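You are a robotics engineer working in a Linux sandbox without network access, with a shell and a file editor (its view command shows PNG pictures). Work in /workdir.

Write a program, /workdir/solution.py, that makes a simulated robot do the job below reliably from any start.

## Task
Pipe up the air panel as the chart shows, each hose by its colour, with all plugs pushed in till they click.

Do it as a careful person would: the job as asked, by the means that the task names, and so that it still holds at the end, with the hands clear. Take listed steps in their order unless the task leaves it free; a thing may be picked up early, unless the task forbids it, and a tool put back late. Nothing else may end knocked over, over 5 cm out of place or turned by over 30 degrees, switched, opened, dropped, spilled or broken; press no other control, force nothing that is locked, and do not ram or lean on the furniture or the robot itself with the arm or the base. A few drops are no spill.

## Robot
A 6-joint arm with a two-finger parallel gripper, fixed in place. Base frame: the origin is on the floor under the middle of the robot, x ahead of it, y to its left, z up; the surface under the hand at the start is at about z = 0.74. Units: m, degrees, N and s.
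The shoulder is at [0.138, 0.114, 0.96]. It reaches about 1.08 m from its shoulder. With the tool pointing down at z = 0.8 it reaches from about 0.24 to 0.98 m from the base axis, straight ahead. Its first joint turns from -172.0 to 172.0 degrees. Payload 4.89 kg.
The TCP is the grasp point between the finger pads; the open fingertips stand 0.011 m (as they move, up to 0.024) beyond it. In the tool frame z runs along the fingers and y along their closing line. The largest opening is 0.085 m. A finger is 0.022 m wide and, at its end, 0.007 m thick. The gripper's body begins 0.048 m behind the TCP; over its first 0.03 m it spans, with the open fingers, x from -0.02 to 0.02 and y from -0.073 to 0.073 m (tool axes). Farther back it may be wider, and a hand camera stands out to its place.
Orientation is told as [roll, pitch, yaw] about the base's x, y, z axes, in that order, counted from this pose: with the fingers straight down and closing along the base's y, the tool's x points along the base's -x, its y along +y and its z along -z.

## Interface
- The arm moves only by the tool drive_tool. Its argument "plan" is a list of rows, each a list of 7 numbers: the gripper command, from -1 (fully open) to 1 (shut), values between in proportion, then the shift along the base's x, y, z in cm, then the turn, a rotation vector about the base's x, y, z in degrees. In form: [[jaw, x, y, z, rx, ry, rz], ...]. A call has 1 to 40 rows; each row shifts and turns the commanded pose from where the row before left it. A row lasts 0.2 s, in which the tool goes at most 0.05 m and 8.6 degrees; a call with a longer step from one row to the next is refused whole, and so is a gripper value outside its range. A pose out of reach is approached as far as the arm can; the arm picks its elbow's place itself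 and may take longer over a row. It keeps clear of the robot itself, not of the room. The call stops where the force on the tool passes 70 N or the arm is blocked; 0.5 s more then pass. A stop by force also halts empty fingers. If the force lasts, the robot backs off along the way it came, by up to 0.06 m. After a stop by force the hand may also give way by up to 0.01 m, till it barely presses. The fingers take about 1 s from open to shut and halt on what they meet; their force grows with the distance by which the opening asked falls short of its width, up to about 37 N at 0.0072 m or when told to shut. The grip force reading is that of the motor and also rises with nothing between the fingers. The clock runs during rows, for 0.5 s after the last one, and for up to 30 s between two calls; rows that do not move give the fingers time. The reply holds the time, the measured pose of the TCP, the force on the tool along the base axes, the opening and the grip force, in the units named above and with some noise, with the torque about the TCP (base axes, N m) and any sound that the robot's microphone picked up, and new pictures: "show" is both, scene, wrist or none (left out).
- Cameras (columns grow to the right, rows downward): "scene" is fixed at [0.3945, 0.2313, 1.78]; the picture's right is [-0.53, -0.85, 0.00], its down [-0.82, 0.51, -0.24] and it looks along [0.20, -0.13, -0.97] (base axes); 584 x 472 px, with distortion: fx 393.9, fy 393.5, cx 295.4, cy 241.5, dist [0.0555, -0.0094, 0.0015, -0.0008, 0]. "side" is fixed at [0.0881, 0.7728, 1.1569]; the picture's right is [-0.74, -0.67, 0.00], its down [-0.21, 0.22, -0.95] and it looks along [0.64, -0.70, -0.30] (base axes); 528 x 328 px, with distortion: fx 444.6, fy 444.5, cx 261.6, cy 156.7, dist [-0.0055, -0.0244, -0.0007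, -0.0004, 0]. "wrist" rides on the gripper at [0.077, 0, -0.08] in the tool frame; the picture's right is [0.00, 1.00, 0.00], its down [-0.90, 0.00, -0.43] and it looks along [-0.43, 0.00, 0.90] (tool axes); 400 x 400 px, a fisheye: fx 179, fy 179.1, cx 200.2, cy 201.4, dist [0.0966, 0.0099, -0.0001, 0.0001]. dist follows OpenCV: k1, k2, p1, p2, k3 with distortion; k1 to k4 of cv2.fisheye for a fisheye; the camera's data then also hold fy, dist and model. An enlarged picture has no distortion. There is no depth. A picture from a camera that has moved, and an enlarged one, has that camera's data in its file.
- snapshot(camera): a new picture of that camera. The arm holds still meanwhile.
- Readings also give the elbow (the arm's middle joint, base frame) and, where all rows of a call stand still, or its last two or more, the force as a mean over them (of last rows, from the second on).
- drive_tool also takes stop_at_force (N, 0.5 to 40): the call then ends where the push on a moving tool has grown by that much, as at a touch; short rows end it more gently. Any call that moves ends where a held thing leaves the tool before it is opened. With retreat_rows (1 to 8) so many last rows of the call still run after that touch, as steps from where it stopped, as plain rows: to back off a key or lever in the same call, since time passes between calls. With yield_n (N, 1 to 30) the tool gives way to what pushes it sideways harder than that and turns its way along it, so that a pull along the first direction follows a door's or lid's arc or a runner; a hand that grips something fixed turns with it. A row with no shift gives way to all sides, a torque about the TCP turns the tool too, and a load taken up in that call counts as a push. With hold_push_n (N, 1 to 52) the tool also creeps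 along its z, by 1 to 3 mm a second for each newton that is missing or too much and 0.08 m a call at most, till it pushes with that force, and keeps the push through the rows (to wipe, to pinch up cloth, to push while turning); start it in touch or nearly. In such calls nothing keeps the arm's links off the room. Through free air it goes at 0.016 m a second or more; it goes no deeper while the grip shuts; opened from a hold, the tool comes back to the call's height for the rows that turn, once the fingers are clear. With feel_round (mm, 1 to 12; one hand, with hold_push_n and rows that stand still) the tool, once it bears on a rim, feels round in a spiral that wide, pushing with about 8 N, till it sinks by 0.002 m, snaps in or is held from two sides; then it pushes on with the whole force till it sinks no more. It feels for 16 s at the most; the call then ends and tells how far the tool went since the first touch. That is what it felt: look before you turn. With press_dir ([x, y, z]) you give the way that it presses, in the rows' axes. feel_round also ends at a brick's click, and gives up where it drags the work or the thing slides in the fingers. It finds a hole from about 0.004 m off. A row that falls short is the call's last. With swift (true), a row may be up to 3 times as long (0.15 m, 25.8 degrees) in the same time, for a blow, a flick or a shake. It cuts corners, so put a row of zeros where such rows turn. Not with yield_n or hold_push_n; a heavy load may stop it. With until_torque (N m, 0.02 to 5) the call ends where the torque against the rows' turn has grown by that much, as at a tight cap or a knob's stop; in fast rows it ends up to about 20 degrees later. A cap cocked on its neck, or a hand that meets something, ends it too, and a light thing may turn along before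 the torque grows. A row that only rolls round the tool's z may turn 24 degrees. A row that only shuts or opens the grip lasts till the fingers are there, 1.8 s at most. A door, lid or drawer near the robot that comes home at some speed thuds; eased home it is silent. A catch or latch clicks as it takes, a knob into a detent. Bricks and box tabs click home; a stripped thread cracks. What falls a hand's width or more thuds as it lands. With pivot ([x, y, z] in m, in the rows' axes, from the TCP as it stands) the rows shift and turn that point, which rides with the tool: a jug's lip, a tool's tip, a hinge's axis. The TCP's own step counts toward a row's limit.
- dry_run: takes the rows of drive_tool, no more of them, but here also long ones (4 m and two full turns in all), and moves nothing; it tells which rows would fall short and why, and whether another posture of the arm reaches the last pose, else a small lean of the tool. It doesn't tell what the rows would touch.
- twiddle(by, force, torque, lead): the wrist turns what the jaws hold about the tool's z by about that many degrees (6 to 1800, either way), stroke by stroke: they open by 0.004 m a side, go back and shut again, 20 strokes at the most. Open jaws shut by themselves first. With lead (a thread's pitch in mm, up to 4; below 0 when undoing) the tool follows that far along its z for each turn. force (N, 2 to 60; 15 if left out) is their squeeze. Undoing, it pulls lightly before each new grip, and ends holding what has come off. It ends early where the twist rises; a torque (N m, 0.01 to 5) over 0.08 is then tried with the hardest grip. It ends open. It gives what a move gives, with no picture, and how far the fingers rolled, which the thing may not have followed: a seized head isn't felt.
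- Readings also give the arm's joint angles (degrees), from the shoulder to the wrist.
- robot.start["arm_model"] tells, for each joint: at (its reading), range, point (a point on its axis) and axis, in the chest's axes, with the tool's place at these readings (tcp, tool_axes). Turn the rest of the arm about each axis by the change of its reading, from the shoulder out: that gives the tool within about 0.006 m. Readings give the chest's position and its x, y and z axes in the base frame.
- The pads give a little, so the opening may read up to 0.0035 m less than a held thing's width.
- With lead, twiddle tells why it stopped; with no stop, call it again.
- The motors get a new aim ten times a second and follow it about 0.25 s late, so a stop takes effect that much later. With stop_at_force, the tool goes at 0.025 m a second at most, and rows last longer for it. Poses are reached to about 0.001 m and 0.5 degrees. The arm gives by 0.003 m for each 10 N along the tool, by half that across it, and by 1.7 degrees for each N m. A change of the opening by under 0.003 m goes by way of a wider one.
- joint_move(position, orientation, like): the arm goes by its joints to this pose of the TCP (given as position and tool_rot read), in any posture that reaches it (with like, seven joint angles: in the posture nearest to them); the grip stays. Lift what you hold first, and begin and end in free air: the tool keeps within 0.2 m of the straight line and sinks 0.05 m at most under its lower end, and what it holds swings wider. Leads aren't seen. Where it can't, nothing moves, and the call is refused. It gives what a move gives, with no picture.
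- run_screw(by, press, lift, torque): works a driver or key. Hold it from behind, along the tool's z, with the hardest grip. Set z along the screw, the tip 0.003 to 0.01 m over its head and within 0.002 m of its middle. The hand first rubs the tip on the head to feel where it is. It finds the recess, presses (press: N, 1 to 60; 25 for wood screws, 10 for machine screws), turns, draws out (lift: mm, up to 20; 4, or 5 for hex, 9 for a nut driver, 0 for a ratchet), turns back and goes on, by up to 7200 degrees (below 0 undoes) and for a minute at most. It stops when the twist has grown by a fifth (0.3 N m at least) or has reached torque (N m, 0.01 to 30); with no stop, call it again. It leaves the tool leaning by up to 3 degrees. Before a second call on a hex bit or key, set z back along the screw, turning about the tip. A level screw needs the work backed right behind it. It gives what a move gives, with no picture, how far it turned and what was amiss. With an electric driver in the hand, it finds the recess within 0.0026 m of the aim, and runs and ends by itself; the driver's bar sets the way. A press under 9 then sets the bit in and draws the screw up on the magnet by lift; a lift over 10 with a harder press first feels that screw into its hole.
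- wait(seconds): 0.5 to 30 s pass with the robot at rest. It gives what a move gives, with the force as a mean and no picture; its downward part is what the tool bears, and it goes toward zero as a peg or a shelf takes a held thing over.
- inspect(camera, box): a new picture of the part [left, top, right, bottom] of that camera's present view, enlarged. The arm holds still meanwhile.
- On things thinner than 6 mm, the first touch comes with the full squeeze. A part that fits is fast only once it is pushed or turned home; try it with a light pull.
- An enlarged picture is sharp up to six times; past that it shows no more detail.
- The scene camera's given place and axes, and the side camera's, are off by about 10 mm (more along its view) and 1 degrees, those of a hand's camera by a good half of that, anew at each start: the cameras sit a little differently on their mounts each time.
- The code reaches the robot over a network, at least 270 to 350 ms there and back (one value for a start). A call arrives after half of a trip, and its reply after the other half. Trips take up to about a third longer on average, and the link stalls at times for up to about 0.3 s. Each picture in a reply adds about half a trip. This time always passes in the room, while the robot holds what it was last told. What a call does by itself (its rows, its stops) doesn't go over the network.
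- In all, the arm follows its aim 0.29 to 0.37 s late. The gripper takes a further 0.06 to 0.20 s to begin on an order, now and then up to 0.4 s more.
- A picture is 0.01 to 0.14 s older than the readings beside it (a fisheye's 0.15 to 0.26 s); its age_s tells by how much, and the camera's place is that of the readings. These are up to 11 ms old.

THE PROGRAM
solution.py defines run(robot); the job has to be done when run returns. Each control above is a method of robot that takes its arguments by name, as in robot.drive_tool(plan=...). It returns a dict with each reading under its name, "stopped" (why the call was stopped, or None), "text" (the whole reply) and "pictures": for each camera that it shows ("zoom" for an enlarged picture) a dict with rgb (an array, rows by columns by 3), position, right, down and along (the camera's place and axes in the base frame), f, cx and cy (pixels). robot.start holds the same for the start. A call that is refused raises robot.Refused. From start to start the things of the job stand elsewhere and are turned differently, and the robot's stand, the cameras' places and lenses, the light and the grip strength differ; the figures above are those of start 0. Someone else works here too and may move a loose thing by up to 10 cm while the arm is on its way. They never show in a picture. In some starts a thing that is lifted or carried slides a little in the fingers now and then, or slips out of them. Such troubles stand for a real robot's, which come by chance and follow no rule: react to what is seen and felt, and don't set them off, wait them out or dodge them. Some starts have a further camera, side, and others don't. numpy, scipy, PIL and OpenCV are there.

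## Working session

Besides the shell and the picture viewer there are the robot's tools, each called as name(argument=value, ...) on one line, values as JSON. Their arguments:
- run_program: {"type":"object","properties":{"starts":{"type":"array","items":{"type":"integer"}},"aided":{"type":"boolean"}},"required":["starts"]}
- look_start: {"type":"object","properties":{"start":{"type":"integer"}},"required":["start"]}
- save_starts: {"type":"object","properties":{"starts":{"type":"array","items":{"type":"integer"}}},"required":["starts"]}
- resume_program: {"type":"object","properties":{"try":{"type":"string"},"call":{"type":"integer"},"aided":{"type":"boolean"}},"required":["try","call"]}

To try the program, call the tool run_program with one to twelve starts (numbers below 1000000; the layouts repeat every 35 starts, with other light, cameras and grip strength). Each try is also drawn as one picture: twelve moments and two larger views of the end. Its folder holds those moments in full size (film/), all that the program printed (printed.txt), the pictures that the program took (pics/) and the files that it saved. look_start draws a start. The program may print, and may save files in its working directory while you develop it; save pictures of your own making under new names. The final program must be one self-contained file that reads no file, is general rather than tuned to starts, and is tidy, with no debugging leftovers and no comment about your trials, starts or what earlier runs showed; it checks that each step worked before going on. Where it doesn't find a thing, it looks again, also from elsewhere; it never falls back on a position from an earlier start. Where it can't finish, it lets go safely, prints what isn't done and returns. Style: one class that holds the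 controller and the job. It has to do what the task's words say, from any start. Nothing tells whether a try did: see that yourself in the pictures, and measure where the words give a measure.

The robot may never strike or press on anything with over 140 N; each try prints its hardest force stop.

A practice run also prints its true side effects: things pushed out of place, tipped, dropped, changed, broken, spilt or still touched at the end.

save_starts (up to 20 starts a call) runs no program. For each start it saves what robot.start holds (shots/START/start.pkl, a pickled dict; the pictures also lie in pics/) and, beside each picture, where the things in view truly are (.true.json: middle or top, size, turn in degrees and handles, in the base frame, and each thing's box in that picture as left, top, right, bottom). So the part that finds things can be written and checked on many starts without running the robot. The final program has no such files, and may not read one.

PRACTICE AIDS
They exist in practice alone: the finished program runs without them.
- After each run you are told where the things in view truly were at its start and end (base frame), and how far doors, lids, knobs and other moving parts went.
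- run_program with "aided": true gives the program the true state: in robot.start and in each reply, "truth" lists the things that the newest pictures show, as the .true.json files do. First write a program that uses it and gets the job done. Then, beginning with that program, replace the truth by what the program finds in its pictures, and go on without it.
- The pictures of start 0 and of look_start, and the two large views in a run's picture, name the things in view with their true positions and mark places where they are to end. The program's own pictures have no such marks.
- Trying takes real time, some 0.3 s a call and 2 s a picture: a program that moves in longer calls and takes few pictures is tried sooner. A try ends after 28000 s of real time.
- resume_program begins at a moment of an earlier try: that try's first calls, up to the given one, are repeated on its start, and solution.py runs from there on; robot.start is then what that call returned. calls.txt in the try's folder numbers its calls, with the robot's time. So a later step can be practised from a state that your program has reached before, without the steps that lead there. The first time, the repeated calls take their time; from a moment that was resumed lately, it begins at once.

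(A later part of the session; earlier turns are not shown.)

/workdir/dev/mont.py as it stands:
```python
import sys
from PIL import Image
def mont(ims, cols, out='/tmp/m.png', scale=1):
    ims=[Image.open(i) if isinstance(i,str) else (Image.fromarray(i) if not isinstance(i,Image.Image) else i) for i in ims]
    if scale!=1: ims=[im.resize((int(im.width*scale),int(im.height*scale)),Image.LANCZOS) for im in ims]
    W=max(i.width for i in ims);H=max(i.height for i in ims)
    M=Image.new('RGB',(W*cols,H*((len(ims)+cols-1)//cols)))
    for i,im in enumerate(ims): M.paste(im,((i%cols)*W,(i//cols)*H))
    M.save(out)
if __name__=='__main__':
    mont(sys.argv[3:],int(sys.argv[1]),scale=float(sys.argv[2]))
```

View /tmp/e307.png

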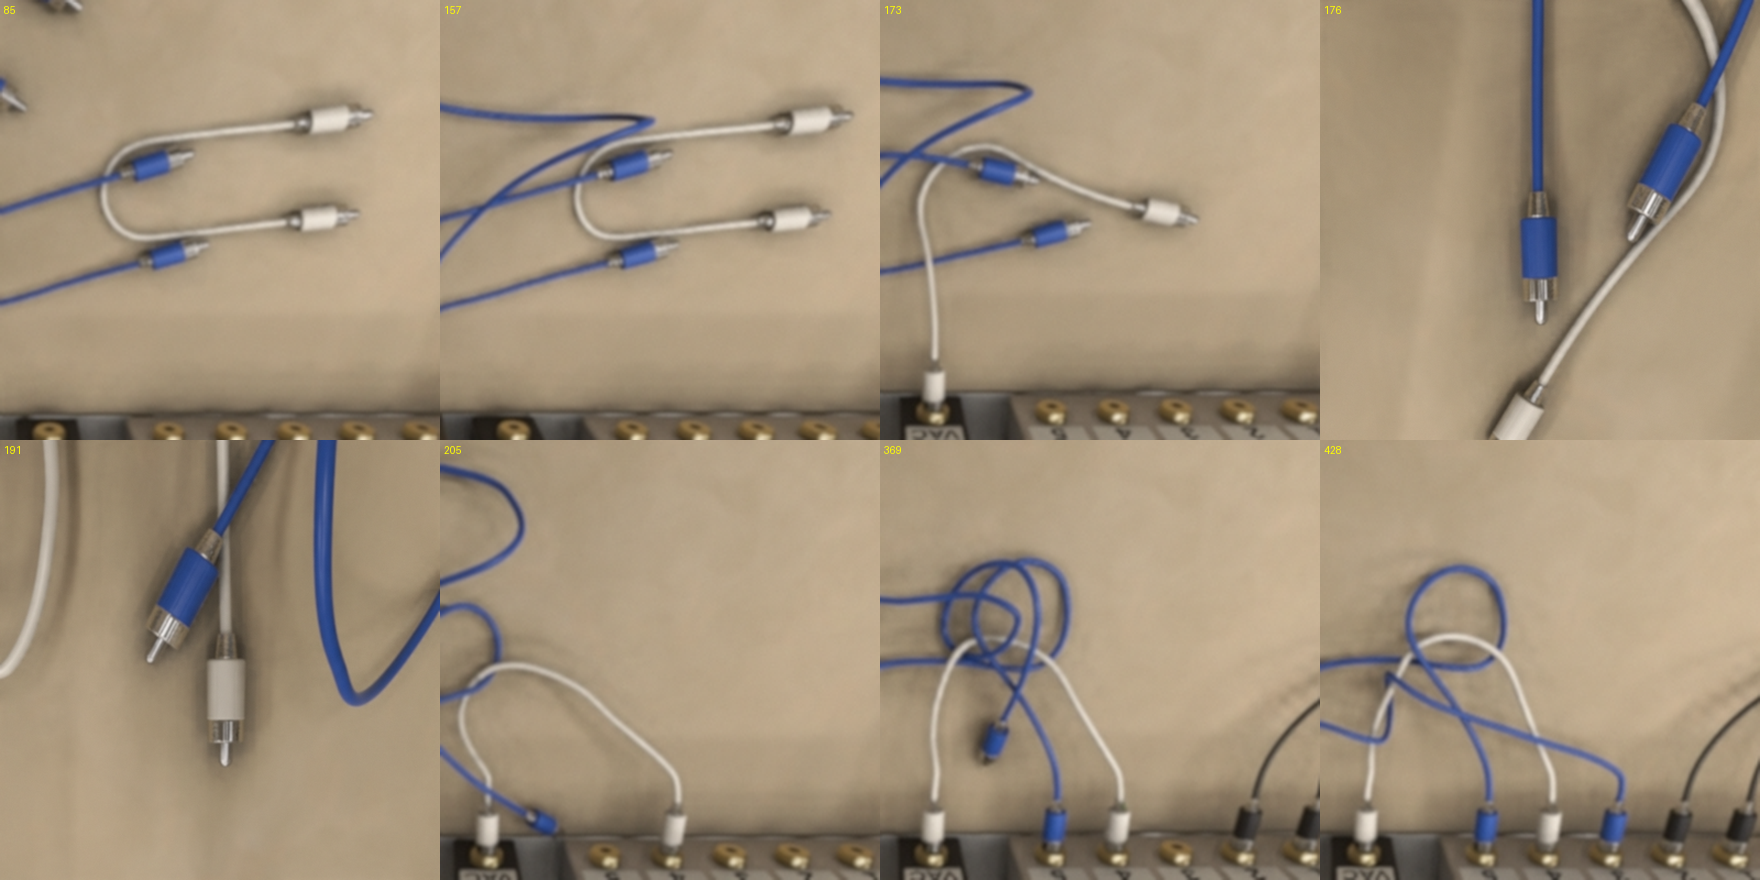

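```bash
cd /workdir/dev; cat build.sh; cat harness.py; cat job.py; ls
```

```text
#!/bin/bash
cd /workdir; cat dev/main.py dev/harness.py ${1:-dev/job.py} > solution.py; python3 -m py_compile solution.py


# ---- development harness
import copy as _copy, base64 as _b64, pickle as _pickle, traceback as _tb, builtins as _bi
_LOG = open('log.txt', 'w'); KEEP = []
def print(*a, **k):
    _bi.print(*a, file=_LOG, flush=True)
    if a and isinstance(a[0], str) and a[0].startswith(('Not', 'All', 'DONE')): _bi.print(*a)
def keep(tag, job, **data):
    KEEP.append(dict(tag=tag, origin=job.origin.copy(), heading=job.heading, call=job.robot.n, truths=list(job.robot.truths), state=_copy.deepcopy({k: v for k, v in vars(job).items() if k not in ('robot', 'reply', 'lens')}), **data))
class _Logged:
    def __init__(s, robot): s._r = robot; s.start = robot.start; s.Refused = robot.Refused; s.n = 0; s.truth = None; s.truths = []
    def __getattr__(s, name):
        def call(**kw):
            r = getattr(s._r, name)(**kw); s.n += 1; s.truth = r.get('truth'); s.truths = (s.truths + [s.truth])[-2:]
            if name == 'drive_tool':
                extra = [l for l in r['text'].split('\n') if not l.startswith(('t:','position','tool_rot','force:','torque','opening','grip_force','joint','elbow','chest','mean','hardest','stops so'))]
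                print(f"   #{s.n} t{r['t']} n{len(kw['plan'])} p{r['position']} r{r['tool_rot']} F{r['force']} o{r['opening']} e{r['joint angles'][3]}", str(extra or '')[:200])
            elif name != 'dry_run' or 'short' in r['text']: print(f"   #{s.n} {name}", r['text'][:110] if name == 'dry_run' else '')
            return r
        return call
def run(robot):
    if 'RESUME' in globals():
        job = PanelPiper.__new__(PanelPiper); vars(job).update(_pickle.loads(_b64.b64decode(RESUME)))
        job.lens['rgb'] = np.zeros(job.lens['rgb'], np.uint8)
        job.robot = _Logged(robot); job.reply = robot.start; job.adopt_pose()
    else: job = PanelPiper(_Logged(robot))
    job.robot.job = job
    try: develop(job)
    except Exception:
        print(_tb.format_exc()); _bi.print(_tb.format_exc()[-600:])
    finally: _pickle.dump(KEEP, open('keep.pkl', 'wb'))
def develop(job):
    job.pipe_up()
an.py
base.py
build.sh
ds.py
e5.py
e6.py
ed.py
ev.py
fe.py
final.sh
fit.py
fit2.py
harness.py
ih.py
job.py
job1.py
job_crowd.py
job_tilt.py
job_wrong.py
jobr.py
jobx.py
lg.sh
main.py
main_v1.py
main_v10.py
main_v2.py
main_v3.py
main_v4.py
main_v5.py
main_v6.py
main_v7.py
main_v8a.py
main_v8c.py
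main_v9.py
mont.py
off.py
pd.py
pv.py
rs.py
solution_final_v10.py
sv.py
t1.py
t10.py
t11.py
t12.py
t13.py
t14.py
t15.py
t16.py
t17.py
t18.py
t19.py
t2.py
t20.py
t21.py
t22.py
t23.py
t24.py
t3.py
t30.py
t31.py
t32.py
t33.py
t4.py
t40.py
t41.py
t42.py
t43.py
t44.py
t45.py
t46.py
t47.py
t48.py
t5.py
t50.py
t51.py
t52.py
t53.py
t54.py
t55.py
t56.py
t57.py
t58.py
t59.py
t6.py
t7.py
t8.py
t9.py
tr2.py
```

```bash
cd /workdir/dev; cat off.py ed.py an.py lg.sh; ls ../runs | sed 's/_start.*//' | uniq -c | tr '\n' ' '
```

```text
import sys,pickle,glob,time; sys.path.insert(0,'/workdir/dev')
from main import *
from mont import mont
from types import SimpleNamespace as NS
_S=pickle.load(open('/workdir/shots/0/start.pkl','rb'))
def jobfor(k):
    b=PanelPiper(NS(start=_S)); b.origin=k['origin']; b.heading=k['heading']; return b
def kept(run,tag=None):
    return [k for k in pickle.load(open(f'/workdir/runs/{run}/keep.pkl','rb')) if tag is None or k['tag']==tag]
def u8(a): return np.clip(np.nan_to_num(a),0,255).astype(np.uint8)
import json
def truth_plugs(s,b):
    d=json.load(open(f'/workdir/shots/{s}/pics/000_scene.true.json'))
    return [(t['name'].split()[0], b.to_panel(np.array(t['centre']))) for t in d['things'] if t['name'].endswith('plug')]
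import main as _m
_m.keep=lambda *a,**k:None
_jobfor=jobfor
def jobfor(k):
    b=_jobfor(k)
    if 'state' in k: vars(b).update(k['state'])
    elif 'seated' in k: b.seated=k['seated']
    b.outline=b.hand_outline(); b.leans=b.leans or {p:(0,0) for p in PORTS}
    return b
def smaps(b,k): return b.colour_maps(k['pictures'],np.array([-0.17,k['middle'],PLUG_RADIUS]),0.21,0.37)
class Ed:
    def __init__(s,p='main.py'): s.p=p; s.s=open(p).read()
    def sub(s,a,b):
        assert s.s.count(a)==1,(s.s.count(a),a); s.s=s.s.replace(a,b)
    def span(s,a,b,new):
        assert s.s.count(a)==1,(s.s.count(a),a); i=s.s.index(a); j=s.s.index(b,i) if b else len(s.s); s.s=s.s[:i]+new+s.s[j:]
    def save(s): open(s.p,'w').write(s.s)
# an.py PREFIX : one line per run of events; lower case = tug etc.
import sys,glob,re
for d in sorted(sum((glob.glob(f'/workdir/runs/{p}*') for p in sys.argv[1:]),[])):
    ev=[]; call=0
    for l in open(d+'/log.txt'):
        m=re.match(r'   #(\d+)',l)
        if m:
            call=int(m.group(1))
            h=re.search(r"heard: ([^']*)'",l)
            if h and h.group(1)!='snap': ev.append(f'!{h.group(1)}@{call}')
            for w,t in (('leant','!LEANT'),('left the tool','!slip'),('out of reach','!reach'),('blocked','!BLOCK')):
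                if w in l: ev.append(f'{t}@{call}')
            if 'stopped in row' in l and not h and 'as much as was asked' in l: ev.append(f'stop@{call}')
        elif l.startswith('-->'):
            m=re.search(r"colour='(\w+)'.*\)\) (.*)|--> (None)|colour='(\w+)'.*\) (.*)",l); port=l.rsplit(') ',1)[-1].strip()
            ev.append('|'+(port.replace('STOP ','').replace('LIFT ','') if port!='None' and 'colour' in l else '('+(re.search(r"colour='(\w+)'",l).group(1) if 'colour' in l else 'none')+')'))
        elif l.startswith('tug'): ev.append(f'tug{l.split()[1]}@{call}')
        elif l.startswith(('unseen','clutter','put back','seat','Not','Trace','A call')): ev.append(l.strip()[:40].replace(' ','_')+f'@{call}')
    print(d[14:],' '.join(ev).replace(' |','|'))
#!/bin/bash
# compact log: decisions + calls that stopped / heard (clean snaps, hovers and plug lists hidden unless $3)
grep -vE "^   d |^   #[0-9]+ (inspect|dry_run|t.* e[0-9.]+ $)" /workdir/runs/$1/log.txt | grep -vE "${3:-^(black|blue|white|red|ways|hover|calib)|^grip Grip|heard: snap}" | sed -e 's/np.float64(\([^)]*\))/\1/g' -e 's/Plug(colour=//; s/centre=array//; s/, score=/ s/; s/heading=//; s/, *0.007\]/]/' -e 's/the force on the tool changed by as much.*/force/' -e 's/\(\.[0-9]\{3\}\)[0-9]*/\1/g' -e 's/ r\[[^]]*\]//; s/ e[0-9.]* / /' | cut -c1-${2:-150}
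      1 003       1 004       1 005       1 006       1 007       4 008      10 009       1 010       6 011       1 012       1 013       3 014       6 015       4 016      12 017       1 018       1 019      10 020      10 021       6 022      12 023       3 024      12 025       6 026      12 027       6 028       2 029      12 030      12 031 
```

```bash
cd /workdir/dev; python3 an.py 023 025 026 027 028 030 | sed -E 's/ ?(tug[0-9]+|stop|clutter_[0-9.]+|unseen)@[0-9]+//g' | cut -c1-230
```

```text
023_start105 |IN|(black)|IN|OUT|(black)|P|DOWN|UP|VAC|5|4|3|(black)|(black)|(black)|(black)|2|1
023_start106 |IN|OUT|P|UP|DOWN|DOWN|VAC|5|4|3|1|2
023_start107 |IN|OUT|P|DOWN|VAC|4|(blue)|UP|5|5|3|1|2
023_start108 |IN|OUT|P|DOWN|VAC|4|(blue)|UP|5|5|3|1|2|2
023_start109 |IN|OUT|P|UP|UP|DOWN|VAC|5|5|4|3|1|1|2|2
023_start110 |IN|OUT|P|UP|DOWN|5|VAC|4|5 put_back@167|5|3|3|1|2|2
023_start111 |IN|OUT|P|UP|DOWN|DOWN|VAC|4|5|3|3|1|(black)|2
023_start112 |IN|OUT|P|UP|DOWN|VAC|4|5|3|3|1|2
023_start113 |IN|OUT|P|DOWN|VAC|4|(blue)|UP|5|5|3|1|2|2
023_start114 |IN|OUT|P|P|UP|UP|DOWN|VAC|(blue)|4|(blue)|(blue)|(blue)|(blue)|(blue)|3|5|5|5|5|5|5 seat_gap_3_0.96_0.0018@297 seat_gap_4_0.93_0.0023@297|5|1|2|5|5|5|5 seat_gap_LIFT_UP_0.8_0.002@392|5|5 seat_gap_3_0.99_0.0023@419|5|
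023_start115 |IN|OUT|(black)|P|UP|DOWN|5|3|VAC|4|5|1|2|2
023_start116 |IN|OUT|P|DOWN|VAC|4|(blue)|UP|5|3|1|1|2 seat_gap_1_0.74_0.0028@226|2
025_start117 |IN|OUT|P|DOWN|VAC|4|(blue)|UP|5|3|1|2
025_start118 |IN|IN|OUT|(black)|P|UP|DOWN|VAC|5|4|3|1|2|2
025_start119 |IN|OUT|OUT|(black)|P|UP|DOWN|5|VAC|4|3|3|1 put_back@227|1|2|2
025_start120 |IN|OUT|(black)|P|DOWN|VAC|4|(blue)|UP|5|3|3|1|2
025_start121 |IN|IN|OUT|P|UP|DOWN|VAC|4|5|3|3|1|2
025_start122 |IN|OUT|P|P|UP|DOWN|5|5|VAC|4|3|3|1|2
025_start123 |OUT|(black)|IN|(black)|P|DOWN|VAC|4|(blue)|UP|5|3|1|2|2
025_start124 |IN|OUT|P|UP|UP|UP|(blue)|DOWN|(blue)|5|3|VAC|4|1|2
025_start125 |IN|OUT|OUT|P|UP|DOWN|DOWN|5|VAC|4|3|3|1|2
025_start126 |IN|OUT|(black)|P|UP|DOWN|DOWN|5|VAC|4|3|3|1|2|2
025_start127 |IN|OUT|P|P|UP|DOWN|VAC|4|5|3 seat_gap_5_0.74_0.0018@179|3|1|2
025_start128 |IN|OUT|P|DOWN|DOWN|VAC|4|(blue)|(blue)|UP|UP|UP|UP|(blue)|(blue)|(blue)|(blue)|(blue)|(blue)|(blue)|1|2|(blue)|(blue) seat_wrong_['LIFT_UP']@344 !pop@349 put_back@349|(blue)|UP|UP|UP|(blue)|UP|3|3|5|5 seat_gap_LIFT_U
026_start128 |IN|OUT|P|UP|DOWN|VAC|4|5|(blue)|3|1|2
026_start163 |IN|OUT|P|UP|UP|DOWN|5|VAC|4|5|3|3|1|(black)|2
026_start198 |IN|OUT|P|UP|UP|DOWN|VAC|4|5|3|3|1|2
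026_start233 |IN|OUT|P|UP|DOWN|DOWN|5|VAC|4|3|3|1|2
026_start58 |IN|OUT|P|UP|DOWN|UP|VAC|UP|UP|UP|4|UP seat_gap_LIFT_DOWN_0.98_0.002@191|UP|5|5 put_back@255|5|3|1|2
026_start93 |IN|OUT|P|DOWN|VAC|4|(blue)|(blue)|(blue)|UP|5|3|1|2
027_start129 |IN|OUT|P|UP|DOWN|DOWN|VAC|4|5|3|1|2
027_start130 |IN|OUT|P|UP|DOWN|5|3|VAC|4|3|3|1|2
027_start131 |IN|OUT|P|DOWN|VAC|4|(blue)|UP|5|5|3|3|1 put_back@218 seat_gap_STOP_IN_0.99_0.0035@224|(black)|(black)|1|2
027_start132 |IN|OUT|P|UP|DOWN|DOWN|VAC|4|3|5|3|1|2
027_start133 |IN|OUT|P|UP|DOWN|5|VAC|4|3|3|1|2
027_start134 |IN|OUT|(black)|P|UP|DOWN|5|VAC|4|3|1|2
027_start135 |IN|OUT|P|(white)|UP|DOWN|VAC|4|5|3|1|2
027_start136 |IN|IN|OUT|(black)|P|DOWN|VAC|4|(blue)|UP|5|(blue)|3|1|2
027_start137 |IN|OUT|(black)|P|UP|DOWN|VAC|4|5|5|3|3|1|2|2 put_back@246|2
027_start138 |IN|OUT|P|UP|DOWN|5|(blue)|VAC|4|3|1|2|2
027_start139 |IN|OUT|P|UP|DOWN|5|(blue)|VAC|4|3|1|2
027_start140 |IN|IN|OUT|(black)|P|DOWN|(blue)|UP|5|3|VAC|4|1 put_back@226|2|1|1 put_back@280|1
028_start114 |IN|OUT|(black)|P|UP|DOWN|VAC|(blue)|4|5|3|1|(black)|2
028_start119 |IN|OUT|(black)|P|UP|DOWN|5|(blue)|VAC|4|3|1|2|2
028_start137 |IN|OUT|(black)|P|UP|DOWN|VAC|4|5|5|3|3|1|2|2
028_start140 |IN|IN|(black)|OUT|(black)|P|DOWN|(blue)|UP|(blue)|5|3|VAC|4|1|2|2
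028_start154 |IN|OUT|OUT|(black)|P|UP|DOWN|DOWN|5|VAC|4|3 seat_gap_5_0.85_0.0015@205|3|1|2
028_start175 |IN|(black)|IN|OUT|(black)|P|DOWN|(blue)|UP|5|3|VAC|4|1|2|2
030_start141 |IN|OUT|P|UP|DOWN|DOWN|VAC|5|4|3|1|2
030_start142 |IN|OUT|P|DOWN|VAC|UP|4|5|3|3|1|2 seat_gap_1_1.0_0.0008@216
030_start143 |IN|OUT|P|DOWN|VAC|4|(blue)|UP|5|5|3|1|2|2
030_start144 |IN|OUT|P|UP|DOWN|VAC|5|4|3|3|1|1|2|2 put_back@234 seat_gap_STOP_IN_0.81_0.0015@241 seat_gap_1_0.94_0.0013@241|2
030_start145 |IN|OUT|P|UP|DOWN|5|VAC|3|3|4|4|4|1|2|2
030_start146 |IN|OUT|P|UP|DOWN|DOWN|VAC|4|5|3|1|(black)|2
030_start147 |IN|OUT|P|UP|DOWN|5|5|VAC|4|3|1|2
030_start148 |IN|OUT|P|DOWN|VAC|4|(blue)|UP|5|3|1|2|2
030_start149 |IN|OUT|P|P|UP|DOWN|VAC|(blue)|(blue)|(blue)|4|5|3 put_back@226|3|1|2
030_start150 |IN|IN|OUT|(black)|P|UP|DOWN|VAC|4|5|3|1|2|2
030_start151 |IN|OUT|P|DOWN|VAC|VAC|4|(blue)|UP|5|3|3|1|1|2|2
030_start152 |IN|OUT|P|DOWN|VAC|4|(blue)|UP|5|(blue)|3|1|2
```

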